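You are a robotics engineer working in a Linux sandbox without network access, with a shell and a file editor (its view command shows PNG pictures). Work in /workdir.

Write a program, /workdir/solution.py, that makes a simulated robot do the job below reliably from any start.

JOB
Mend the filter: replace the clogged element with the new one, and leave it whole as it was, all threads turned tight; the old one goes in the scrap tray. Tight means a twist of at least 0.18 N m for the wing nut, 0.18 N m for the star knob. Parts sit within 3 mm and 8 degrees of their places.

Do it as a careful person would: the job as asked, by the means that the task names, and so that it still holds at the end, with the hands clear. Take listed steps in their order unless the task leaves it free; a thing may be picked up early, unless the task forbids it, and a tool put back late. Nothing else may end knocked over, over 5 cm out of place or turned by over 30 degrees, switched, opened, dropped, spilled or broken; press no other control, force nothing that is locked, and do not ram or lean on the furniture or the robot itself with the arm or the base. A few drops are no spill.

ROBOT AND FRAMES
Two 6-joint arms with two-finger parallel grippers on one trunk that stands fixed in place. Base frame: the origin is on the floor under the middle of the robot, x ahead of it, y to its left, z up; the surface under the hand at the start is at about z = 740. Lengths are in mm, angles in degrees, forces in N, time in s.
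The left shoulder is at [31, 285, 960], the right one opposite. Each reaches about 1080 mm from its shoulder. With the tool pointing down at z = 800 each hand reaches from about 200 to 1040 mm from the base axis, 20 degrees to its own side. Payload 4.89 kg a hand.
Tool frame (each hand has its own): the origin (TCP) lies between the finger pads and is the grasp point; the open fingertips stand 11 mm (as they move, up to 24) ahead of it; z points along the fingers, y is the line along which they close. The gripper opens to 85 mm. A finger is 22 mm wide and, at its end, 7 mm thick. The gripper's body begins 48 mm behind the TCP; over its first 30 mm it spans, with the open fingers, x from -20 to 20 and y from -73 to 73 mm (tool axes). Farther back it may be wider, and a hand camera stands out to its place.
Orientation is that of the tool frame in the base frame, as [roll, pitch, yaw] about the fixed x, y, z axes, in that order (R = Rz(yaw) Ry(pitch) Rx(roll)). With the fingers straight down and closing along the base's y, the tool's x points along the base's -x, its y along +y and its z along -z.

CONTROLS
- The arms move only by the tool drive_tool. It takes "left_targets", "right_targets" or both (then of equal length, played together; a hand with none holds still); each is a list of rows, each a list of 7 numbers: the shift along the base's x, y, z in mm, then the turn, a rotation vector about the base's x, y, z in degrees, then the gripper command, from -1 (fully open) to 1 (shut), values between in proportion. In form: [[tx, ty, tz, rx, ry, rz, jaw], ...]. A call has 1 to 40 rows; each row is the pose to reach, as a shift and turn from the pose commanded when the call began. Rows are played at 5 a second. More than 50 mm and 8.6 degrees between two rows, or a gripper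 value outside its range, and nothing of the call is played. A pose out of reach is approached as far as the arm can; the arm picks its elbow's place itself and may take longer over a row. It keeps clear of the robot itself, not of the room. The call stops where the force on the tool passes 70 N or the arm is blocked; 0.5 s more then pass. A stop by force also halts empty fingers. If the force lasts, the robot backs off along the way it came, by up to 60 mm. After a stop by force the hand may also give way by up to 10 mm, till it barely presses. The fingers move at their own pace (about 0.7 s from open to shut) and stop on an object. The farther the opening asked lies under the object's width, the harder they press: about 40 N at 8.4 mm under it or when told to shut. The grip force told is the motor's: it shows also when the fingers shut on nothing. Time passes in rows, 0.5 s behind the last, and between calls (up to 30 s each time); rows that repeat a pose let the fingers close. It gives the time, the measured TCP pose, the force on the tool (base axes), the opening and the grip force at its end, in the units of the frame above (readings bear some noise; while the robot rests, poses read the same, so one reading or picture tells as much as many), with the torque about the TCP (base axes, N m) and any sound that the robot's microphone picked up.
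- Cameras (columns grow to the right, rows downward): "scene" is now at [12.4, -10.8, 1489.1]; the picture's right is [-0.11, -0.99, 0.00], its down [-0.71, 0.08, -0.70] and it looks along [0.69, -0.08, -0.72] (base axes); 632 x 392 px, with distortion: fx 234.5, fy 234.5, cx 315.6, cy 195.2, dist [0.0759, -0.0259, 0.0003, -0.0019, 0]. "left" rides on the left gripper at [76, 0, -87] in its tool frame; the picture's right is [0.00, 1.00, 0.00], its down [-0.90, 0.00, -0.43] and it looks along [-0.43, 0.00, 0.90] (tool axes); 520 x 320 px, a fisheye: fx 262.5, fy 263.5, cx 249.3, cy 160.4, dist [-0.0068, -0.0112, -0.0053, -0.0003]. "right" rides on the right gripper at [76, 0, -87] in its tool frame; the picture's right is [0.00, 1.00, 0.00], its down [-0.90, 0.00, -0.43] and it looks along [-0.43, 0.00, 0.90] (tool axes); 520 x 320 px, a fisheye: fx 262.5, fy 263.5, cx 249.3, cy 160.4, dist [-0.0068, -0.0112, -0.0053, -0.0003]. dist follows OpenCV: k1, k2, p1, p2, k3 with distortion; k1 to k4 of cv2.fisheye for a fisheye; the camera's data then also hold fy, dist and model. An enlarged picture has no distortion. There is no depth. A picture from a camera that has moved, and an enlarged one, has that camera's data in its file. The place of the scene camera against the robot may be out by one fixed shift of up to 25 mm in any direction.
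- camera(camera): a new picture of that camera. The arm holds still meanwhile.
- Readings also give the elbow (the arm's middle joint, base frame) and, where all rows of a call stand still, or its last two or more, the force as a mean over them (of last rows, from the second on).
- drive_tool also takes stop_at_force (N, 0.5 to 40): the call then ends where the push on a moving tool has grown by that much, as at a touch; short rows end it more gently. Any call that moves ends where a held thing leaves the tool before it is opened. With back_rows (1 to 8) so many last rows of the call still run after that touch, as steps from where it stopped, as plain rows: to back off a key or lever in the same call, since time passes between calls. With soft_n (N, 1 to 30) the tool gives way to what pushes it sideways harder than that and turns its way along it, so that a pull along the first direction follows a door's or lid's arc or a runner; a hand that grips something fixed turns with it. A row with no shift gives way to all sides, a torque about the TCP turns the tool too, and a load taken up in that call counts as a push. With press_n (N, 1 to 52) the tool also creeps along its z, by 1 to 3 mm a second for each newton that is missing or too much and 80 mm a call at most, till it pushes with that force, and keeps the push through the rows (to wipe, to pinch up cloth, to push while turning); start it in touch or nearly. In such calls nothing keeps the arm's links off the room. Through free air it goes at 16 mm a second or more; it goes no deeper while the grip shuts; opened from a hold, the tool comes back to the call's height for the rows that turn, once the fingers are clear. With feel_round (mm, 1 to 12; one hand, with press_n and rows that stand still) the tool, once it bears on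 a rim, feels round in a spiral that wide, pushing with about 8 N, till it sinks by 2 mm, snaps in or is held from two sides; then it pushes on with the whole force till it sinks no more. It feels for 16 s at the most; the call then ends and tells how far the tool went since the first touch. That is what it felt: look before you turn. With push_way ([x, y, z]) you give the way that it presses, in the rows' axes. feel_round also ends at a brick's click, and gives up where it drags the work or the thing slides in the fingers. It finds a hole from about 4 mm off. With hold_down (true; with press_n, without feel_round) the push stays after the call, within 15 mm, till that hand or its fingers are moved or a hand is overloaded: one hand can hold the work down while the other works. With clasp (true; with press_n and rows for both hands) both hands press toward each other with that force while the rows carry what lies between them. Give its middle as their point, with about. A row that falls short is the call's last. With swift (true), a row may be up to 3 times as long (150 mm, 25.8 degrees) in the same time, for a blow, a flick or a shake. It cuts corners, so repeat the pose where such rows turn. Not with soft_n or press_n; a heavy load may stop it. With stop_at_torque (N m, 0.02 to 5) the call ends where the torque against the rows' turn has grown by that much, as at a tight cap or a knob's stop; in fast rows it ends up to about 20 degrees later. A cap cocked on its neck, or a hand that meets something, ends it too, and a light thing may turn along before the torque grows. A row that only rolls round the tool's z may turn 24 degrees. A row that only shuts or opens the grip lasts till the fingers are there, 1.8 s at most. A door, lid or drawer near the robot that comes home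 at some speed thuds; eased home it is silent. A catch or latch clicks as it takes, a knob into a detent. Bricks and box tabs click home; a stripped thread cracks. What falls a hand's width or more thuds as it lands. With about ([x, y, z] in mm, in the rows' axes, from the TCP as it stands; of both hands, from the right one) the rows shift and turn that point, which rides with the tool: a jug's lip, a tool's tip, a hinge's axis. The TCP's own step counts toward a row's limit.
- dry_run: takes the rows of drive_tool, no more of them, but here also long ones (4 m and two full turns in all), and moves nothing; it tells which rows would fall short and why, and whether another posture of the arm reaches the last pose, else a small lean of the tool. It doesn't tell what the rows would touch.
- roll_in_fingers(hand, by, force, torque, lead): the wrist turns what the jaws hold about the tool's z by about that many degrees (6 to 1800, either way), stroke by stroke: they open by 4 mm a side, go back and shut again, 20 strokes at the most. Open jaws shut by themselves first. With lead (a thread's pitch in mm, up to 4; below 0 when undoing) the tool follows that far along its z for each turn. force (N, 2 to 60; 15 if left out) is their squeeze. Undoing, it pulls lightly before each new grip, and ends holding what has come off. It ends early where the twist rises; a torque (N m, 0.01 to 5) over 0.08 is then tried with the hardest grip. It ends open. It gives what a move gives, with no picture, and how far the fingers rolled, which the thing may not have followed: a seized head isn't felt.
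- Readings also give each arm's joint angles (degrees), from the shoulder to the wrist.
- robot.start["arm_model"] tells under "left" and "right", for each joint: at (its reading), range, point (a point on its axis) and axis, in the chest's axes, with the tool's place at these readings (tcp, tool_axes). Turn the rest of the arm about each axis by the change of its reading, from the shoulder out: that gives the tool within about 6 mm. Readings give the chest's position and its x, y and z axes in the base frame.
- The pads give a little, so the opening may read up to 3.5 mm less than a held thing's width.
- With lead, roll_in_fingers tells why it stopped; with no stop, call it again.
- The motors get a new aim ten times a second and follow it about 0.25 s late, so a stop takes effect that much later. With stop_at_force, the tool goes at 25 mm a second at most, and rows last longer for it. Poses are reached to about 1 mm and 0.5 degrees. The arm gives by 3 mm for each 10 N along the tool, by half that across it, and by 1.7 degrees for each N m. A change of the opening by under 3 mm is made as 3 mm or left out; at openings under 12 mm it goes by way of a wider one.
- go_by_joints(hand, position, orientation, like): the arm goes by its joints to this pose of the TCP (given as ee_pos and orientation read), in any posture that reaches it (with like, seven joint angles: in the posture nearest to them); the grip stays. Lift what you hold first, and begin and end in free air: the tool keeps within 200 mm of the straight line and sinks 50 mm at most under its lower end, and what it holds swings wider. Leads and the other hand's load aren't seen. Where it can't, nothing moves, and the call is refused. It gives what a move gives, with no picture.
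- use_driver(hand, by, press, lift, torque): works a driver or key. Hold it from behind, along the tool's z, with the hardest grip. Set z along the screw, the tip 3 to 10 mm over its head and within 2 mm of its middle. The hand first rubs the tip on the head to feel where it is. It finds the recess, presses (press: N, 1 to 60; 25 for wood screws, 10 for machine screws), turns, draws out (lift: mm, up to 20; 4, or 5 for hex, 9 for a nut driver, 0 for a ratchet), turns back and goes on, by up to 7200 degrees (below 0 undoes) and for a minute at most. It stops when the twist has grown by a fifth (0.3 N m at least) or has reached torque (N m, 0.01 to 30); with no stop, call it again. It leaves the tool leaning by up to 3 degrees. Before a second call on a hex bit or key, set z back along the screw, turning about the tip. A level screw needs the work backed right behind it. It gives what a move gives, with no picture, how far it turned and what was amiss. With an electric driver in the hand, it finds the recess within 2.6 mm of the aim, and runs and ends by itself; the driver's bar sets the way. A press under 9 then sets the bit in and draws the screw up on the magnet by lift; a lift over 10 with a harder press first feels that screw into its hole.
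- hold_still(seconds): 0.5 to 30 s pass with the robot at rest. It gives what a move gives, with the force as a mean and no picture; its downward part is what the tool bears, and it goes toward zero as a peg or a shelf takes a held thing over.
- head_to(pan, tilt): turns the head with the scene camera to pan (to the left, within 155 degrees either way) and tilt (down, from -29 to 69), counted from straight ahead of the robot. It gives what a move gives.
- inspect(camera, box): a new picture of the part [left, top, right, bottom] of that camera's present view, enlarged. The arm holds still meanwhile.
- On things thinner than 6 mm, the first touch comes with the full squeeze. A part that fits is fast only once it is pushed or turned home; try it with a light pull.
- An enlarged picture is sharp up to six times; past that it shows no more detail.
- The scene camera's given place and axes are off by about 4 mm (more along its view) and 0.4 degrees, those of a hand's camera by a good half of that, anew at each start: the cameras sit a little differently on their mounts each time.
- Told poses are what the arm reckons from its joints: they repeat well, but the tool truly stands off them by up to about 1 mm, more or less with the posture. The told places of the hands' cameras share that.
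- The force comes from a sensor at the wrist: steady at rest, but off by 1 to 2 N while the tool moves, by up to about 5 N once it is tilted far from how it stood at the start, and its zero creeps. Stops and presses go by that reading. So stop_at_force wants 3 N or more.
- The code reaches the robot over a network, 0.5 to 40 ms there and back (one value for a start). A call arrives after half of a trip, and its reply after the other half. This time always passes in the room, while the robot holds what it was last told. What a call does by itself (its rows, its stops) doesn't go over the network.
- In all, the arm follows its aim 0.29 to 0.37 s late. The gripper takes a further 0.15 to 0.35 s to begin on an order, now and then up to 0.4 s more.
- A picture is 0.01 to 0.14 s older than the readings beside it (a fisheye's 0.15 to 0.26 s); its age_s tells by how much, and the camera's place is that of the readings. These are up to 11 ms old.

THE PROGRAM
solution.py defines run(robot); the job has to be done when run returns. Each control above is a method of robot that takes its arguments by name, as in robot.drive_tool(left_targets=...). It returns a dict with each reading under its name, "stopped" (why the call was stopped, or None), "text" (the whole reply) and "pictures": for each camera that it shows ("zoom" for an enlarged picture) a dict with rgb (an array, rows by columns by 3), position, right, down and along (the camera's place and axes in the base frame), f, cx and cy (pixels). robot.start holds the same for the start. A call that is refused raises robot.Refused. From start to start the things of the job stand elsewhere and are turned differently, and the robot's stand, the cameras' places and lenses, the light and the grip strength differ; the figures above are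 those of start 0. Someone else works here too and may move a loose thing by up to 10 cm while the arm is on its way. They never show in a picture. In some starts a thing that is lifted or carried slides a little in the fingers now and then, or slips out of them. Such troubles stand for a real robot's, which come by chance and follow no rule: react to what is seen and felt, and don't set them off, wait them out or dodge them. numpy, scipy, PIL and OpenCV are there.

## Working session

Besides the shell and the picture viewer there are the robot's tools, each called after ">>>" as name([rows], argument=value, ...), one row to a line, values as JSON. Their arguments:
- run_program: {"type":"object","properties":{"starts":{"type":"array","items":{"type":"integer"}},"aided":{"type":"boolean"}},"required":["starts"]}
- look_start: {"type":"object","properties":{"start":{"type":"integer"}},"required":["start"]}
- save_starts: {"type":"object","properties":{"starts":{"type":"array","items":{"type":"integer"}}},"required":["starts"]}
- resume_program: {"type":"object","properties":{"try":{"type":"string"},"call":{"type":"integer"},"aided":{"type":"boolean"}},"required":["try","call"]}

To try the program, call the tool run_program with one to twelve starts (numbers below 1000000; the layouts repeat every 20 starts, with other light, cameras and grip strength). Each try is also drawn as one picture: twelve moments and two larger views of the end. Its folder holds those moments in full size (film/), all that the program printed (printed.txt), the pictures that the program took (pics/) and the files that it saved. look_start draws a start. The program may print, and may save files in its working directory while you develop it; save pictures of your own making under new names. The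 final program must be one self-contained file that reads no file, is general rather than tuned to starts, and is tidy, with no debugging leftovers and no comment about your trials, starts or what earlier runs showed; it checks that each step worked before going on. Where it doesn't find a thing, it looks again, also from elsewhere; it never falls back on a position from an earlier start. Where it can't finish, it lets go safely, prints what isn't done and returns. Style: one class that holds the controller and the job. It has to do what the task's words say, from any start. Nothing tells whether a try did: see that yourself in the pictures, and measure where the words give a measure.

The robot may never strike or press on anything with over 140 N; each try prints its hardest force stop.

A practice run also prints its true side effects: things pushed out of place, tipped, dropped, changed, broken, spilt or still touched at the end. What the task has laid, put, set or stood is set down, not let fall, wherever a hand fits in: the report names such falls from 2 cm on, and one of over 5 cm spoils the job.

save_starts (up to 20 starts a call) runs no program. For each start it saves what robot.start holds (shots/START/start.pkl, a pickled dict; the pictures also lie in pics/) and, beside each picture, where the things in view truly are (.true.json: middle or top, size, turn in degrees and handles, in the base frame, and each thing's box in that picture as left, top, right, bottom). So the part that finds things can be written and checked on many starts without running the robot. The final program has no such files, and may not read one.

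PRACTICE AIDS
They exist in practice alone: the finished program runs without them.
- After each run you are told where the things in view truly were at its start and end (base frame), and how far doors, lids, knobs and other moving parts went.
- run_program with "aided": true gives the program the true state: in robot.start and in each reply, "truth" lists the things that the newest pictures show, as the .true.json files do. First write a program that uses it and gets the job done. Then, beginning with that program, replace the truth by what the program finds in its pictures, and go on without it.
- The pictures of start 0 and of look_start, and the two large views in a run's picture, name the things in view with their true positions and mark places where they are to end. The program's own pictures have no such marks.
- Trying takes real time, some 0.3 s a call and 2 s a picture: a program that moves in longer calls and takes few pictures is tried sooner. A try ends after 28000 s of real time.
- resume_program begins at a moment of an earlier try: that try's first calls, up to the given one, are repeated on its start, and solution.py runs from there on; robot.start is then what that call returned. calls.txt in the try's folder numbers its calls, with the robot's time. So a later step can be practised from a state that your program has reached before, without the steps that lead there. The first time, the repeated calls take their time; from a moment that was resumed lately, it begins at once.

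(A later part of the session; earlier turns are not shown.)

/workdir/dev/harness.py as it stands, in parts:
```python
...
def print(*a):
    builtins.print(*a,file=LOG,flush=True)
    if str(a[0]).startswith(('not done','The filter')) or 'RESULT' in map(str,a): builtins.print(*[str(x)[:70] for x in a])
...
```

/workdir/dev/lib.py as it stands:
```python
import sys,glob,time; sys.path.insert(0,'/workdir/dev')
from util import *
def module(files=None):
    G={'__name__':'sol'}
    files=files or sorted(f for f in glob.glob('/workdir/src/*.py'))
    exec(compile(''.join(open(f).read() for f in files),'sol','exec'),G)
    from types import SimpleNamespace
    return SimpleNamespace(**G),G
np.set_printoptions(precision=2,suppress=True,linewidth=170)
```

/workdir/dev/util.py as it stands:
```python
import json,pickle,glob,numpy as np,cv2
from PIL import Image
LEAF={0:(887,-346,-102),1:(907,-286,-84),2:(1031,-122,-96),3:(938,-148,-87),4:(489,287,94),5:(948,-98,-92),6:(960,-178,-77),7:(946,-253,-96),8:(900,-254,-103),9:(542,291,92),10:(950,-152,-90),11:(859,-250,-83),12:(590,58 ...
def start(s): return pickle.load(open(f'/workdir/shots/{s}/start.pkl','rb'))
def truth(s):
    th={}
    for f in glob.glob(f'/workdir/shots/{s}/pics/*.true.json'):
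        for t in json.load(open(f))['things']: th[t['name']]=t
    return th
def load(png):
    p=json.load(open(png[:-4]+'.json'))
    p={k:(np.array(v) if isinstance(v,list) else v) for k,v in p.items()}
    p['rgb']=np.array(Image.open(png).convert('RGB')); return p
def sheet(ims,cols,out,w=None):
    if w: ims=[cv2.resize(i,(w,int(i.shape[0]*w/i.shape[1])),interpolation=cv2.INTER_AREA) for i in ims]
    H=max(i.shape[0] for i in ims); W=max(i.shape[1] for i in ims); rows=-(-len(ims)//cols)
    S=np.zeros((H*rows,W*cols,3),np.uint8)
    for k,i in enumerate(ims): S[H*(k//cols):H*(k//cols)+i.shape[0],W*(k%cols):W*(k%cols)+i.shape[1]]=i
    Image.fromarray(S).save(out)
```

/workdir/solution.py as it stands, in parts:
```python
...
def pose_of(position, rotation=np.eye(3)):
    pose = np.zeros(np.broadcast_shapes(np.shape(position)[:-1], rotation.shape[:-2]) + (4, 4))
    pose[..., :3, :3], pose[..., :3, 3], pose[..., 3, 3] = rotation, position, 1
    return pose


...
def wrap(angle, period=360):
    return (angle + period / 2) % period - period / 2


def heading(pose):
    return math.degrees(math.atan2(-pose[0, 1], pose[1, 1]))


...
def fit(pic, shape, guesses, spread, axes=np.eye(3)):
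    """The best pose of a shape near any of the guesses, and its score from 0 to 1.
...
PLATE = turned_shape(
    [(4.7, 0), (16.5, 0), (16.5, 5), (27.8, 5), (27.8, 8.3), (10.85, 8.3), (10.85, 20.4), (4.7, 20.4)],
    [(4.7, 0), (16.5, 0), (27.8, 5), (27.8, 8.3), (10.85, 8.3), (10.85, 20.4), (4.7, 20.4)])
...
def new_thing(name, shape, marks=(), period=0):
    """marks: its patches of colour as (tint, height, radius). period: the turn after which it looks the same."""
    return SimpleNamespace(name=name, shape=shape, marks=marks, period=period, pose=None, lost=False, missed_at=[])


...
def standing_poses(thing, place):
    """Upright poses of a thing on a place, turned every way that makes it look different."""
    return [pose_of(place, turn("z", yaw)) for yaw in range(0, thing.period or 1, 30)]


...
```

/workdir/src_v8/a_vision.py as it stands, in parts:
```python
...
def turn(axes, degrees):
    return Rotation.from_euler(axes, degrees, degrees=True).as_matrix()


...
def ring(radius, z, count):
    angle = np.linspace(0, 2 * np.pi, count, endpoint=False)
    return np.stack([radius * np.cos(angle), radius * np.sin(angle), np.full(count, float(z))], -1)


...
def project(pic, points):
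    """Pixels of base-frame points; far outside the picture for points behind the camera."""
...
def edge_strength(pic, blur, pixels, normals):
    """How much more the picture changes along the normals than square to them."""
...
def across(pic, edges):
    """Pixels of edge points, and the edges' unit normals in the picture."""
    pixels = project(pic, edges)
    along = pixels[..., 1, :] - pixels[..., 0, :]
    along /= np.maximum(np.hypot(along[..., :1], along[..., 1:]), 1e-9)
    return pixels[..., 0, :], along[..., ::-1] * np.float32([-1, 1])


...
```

View /workdir/pics/nuts065.png

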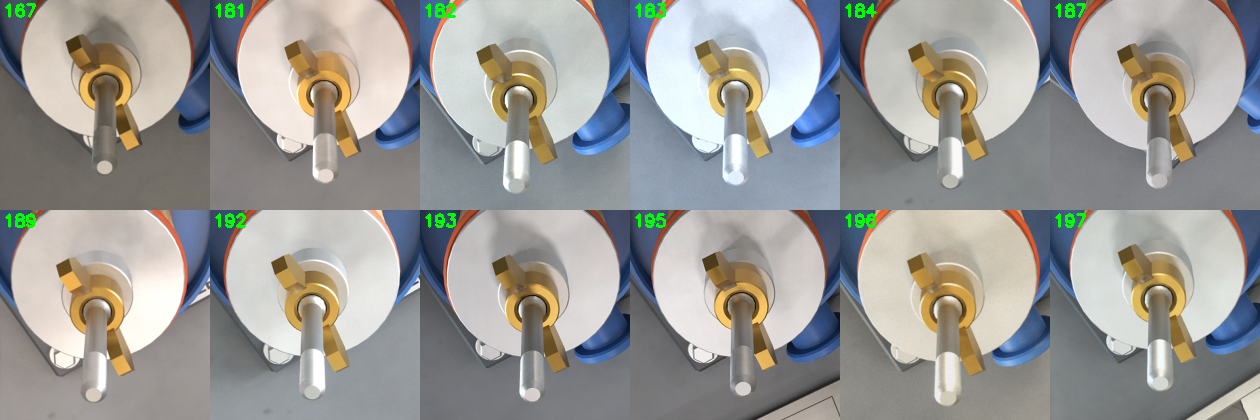

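View /workdir/pics/ends065.png

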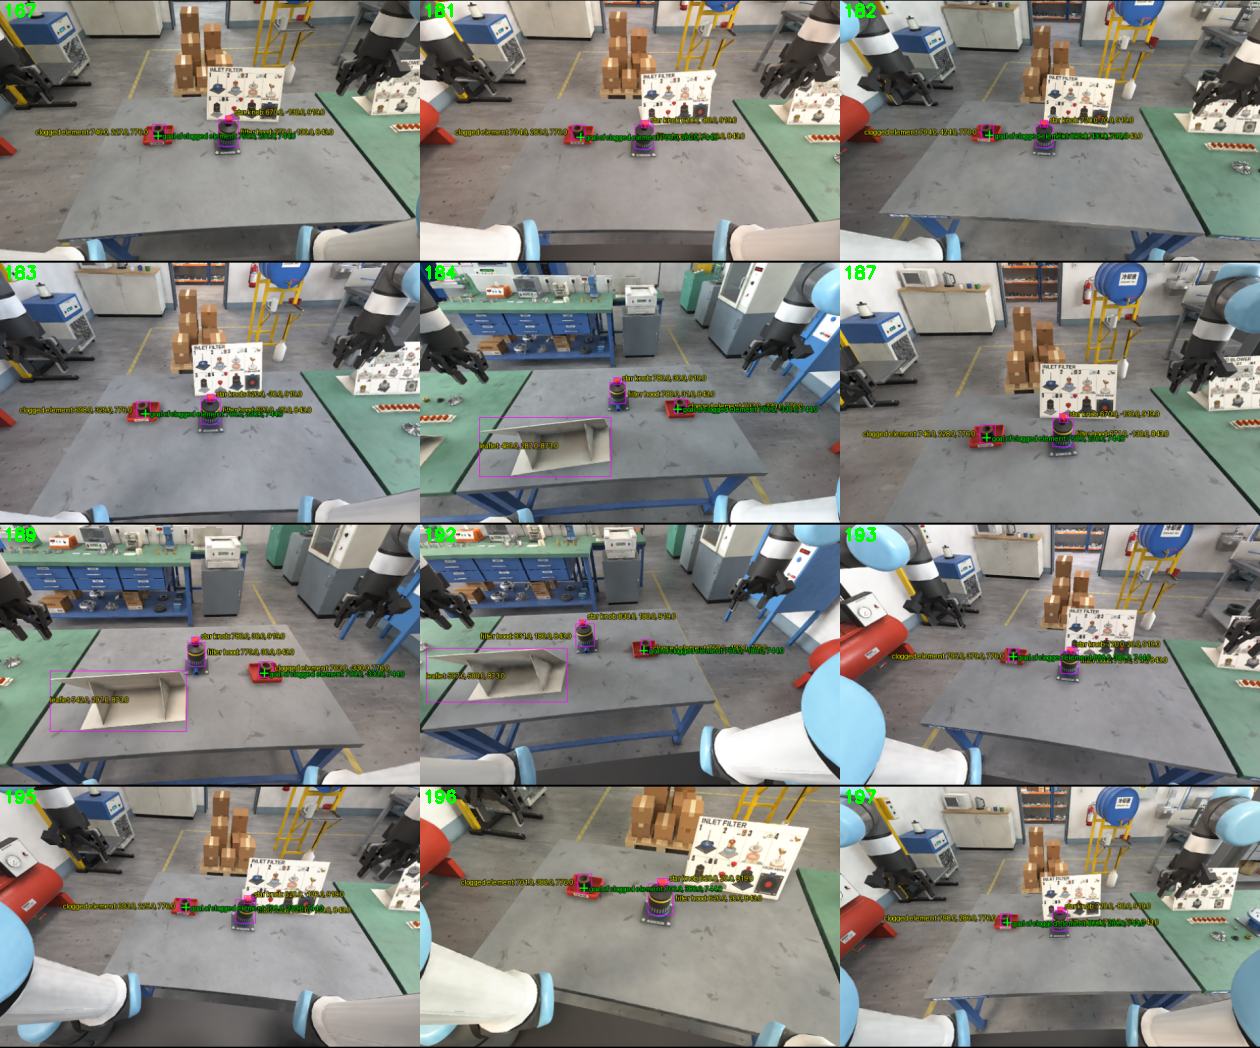

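```bash
cd /workdir && python3 - <<'EOF'
import sys; sys.path.insert(0,'dev')
from lib import *
m,G=module()
AX={167:(670,-130,624),181:(620,-80,520),182:(720,70,578),183:(620,-30,584),184:(780,30,512),187:(670,-130,712),189:(780,30,521),192:(830,180,668),193:(720,20,534),195:(620,-130,516),196:(620,20,536),197:(720,-80,517)}
nut=m.new_thing("n", m.NUT, period=180); plate=m.new_thing("p", m.PLATE)
for s,(x,y,n) in AX.items():
    p=load(f'runs/065_start{s}/pics/{n}_zoom.png'); seat=np.array([x,y,860.])
    a,sa=m.fit(p,m.NUT,m.standing_poses(nut,seat),[5,5,9,0,0,18])
    b,sb=m.fit(p,m.PLATE,[m.pose_of(a[:3,3]-21*m.UP)],[4,4,9,0,0,0])
    print(s,'nut foot - plate top',a[:3,3]-b[:3,3]-m.UP*m.PLATE.height,round(sa,2),round(sb,2),'nut heading',round(m.wrap(m.heading(a),180)))
EOF
cmp solution.py sol_065.py && echo final; grep -n "print(" solution.py
```

```text
167 nut foot - plate top [-4.02  4.68  6.68] 0.61 0.19 nut heading -13
181 nut foot - plate top [-1.71  0.61  2.45] 0.59 0.42 nut heading -6
182 nut foot - plate top [-0.19 -0.53  0.36] 0.62 0.49 nut heading -4
183 nut foot - plate top [-0.07  0.53  0.32] 0.61 0.45 nut heading -6
184 nut foot - plate top [-2.25  0.39  3.81] 0.62 0.4 nut heading -4
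187 nut foot - plate top [-0.83  0.51  0.43] 0.6 0.47 nut heading -21
189 nut foot - plate top [ 0.44 -0.14  0.81] 0.6 0.46 nut heading -3
192 nut foot - plate top [-2.37  1.73 -2.17] 0.6 0.24 nut heading -4
193 nut foot - plate top [-1.33 -0.03  2.5 ] 0.61 0.44 nut heading -1
195 nut foot - plate top [-0.52  1.17  1.53] 0.63 0.47 nut heading -4
196 nut foot - plate top [-0.36  0.45 -0.1 ] 0.59 0.46 nut heading -3
197 nut foot - plate top [-0.85  0.25  1.77] 0.6 0.43 nut heading -3
final
1346:                print("trouble:", trouble)
1362:            print("done:", steps.pop(0)[0])
1365:        print("not done: " + "; ".join(step[0] for step in steps) if steps else "The filter is mended.")
```

```bash
cd /workdir && python3 - <<'EOF'
import sys; sys.path.insert(0,'dev')
from lib import *
m,G=module()
AX={167:(670,-130,624),181:(620,-80,520),182:(720,70,578),183:(620,-30,584),184:(780,30,512),187:(670,-130,712),189:(780,30,521),192:(830,180,668),193:(720,20,534),195:(620,-130,516),196:(620,20,536),197:(720,-80,517)}
nut=m.new_thing("n", m.NUT, period=180); ims=[]
for s,(x,y,n) in AX.items():
    p=load(f'runs/065_start{s}/pics/{n}_zoom.png'); seat=np.array([x,y,860.])
    a,sa=m.fit(p,m.NUT,m.standing_poses(nut,seat),[5,5,9,0,0,18])
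    best=(0,)
    for r in (1.8,2.0,2.2,2.4):
        c=m.ring(r,0,24); e=np.stack([c,c@m.turn('z',1).T],1)
        for h in np.arange(48,66,0.2):
            for dv in np.arange(-0.6,0.61,0.15):
                sc=m.edge_strength(p,1.2,*m.across(p,e+a[:3,3]+h*m.UP+dv*p['right'])).mean()
                if sc>best[0]: best=(sc,h,r,dv)
    print(s,'tip over nut foot %.1f (r %.1f)'%best[1:3])
    im=p['rgb'].copy()
    for h,col in ((59,(0,255,0)),(59-7.2,(255,0,0))):
        cv2.circle(im,tuple(int(v) for v in m.project(p,a[:3,3]+h*m.UP)),4,col,-1)
    im=cv2.resize(im,(210,210),interpolation=cv2.INTER_AREA); cv2.putText(im,str(s),(3,16),0,0.55,(0,255,0),2); ims.append(im)
sheet(ims,6,'pics/tips065.png')
EOF
grep -h -A1 "screw " runs/044_start7/log.txt runs/053_start2[0-6]/log.txt | grep "wing nut" | cut -c1-140
```

```text
167 tip over nut foot 58.8 (r 1.8)
181 tip over nut foot 58.8 (r 1.8)
182 tip over nut foot 57.8 (r 2.4)
183 tip over nut foot 59.0 (r 1.8)
184 tip over nut foot 59.0 (r 1.8)
187 tip over nut foot 57.6 (r 2.4)
189 tip over nut foot 58.4 (r 1.8)
192 tip over nut foot 58.6 (r 1.8)
193 tip over nut foot 58.6 (r 1.8)
195 tip over nut foot 59.0 (r 1.8)
196 tip over nut foot 58.4 (r 2.4)
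197 tip over nut foot 59.2 (r 1.8)
[241 355]   grip wing nut [0.61, 0.61] True moved [ 0.01  0.66 -2.32] tilt 0.4 foot [ 726.26 -287.03  892.64] err [-1.69  1.92 -0.36] tilt 0
[506 828]   match r wing nut [0.61] [ 669.11 -128.44  860.4 ] -1 t0 err [-0.89  1.56  0.4 ] tilt 0 dyaw -0
[719 1361]   match r wing nut [0.59] [ 619.38 -130.26  860.26] -19 t0 err [-0.62 -0.26  0.26] tilt 0 dyaw -1
[631 1099]   match r wing nut [0.62] [620.54 -30.23 859.64] -0 t0 err [ 0.54 -0.23 -0.36] tilt 0 dyaw -0
[330 557]   grip wing nut [0.62, 0.62] True moved [ 0.01 -0.36 -2.59] tilt 0.3 foot [858.01 245.48 893.74] err [ 0.05 -0.49 -0.26] tilt 0 dy
[662 1140]   match l wing nut [0.61] [779.66  29.6  861.26] -6 t0 err [-0.34 -0.4   1.26] tilt 0 dyaw 0
[243 347]   grip wing nut [0.69, 0.69] True moved [ 0.01 -1.86  1.64] tilt 0.4 foot [503.73 -11.9  888.7 ] err [ 1.7  -0.95 -1.3 ] tilt 0 dy
[474 702]   match r wing nut [0.61] [671.16  19.42 860.68] -3 t0 err [ 1.16 -0.58  0.68] tilt 0 dyaw -0
[262 372]   grip wing nut [0.68, 0.69] True moved [-0.   -1.43 -0.04] tilt 0.1 foot [503.07 -11.64 890.39] err [ 0.09 -0.66  0.39] tilt 0 dy
[517 795]   match r wing nut [0.62] [669.78  19.54 860.64] -6 t0 err [-0.22 -0.46  0.64] tilt 0 dyaw -0
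```

View /workdir/pics/tips065.png

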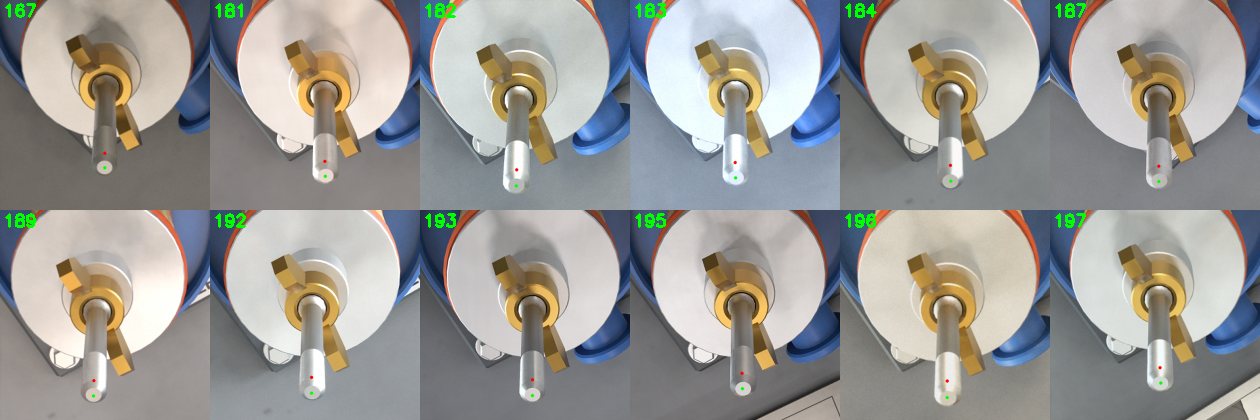

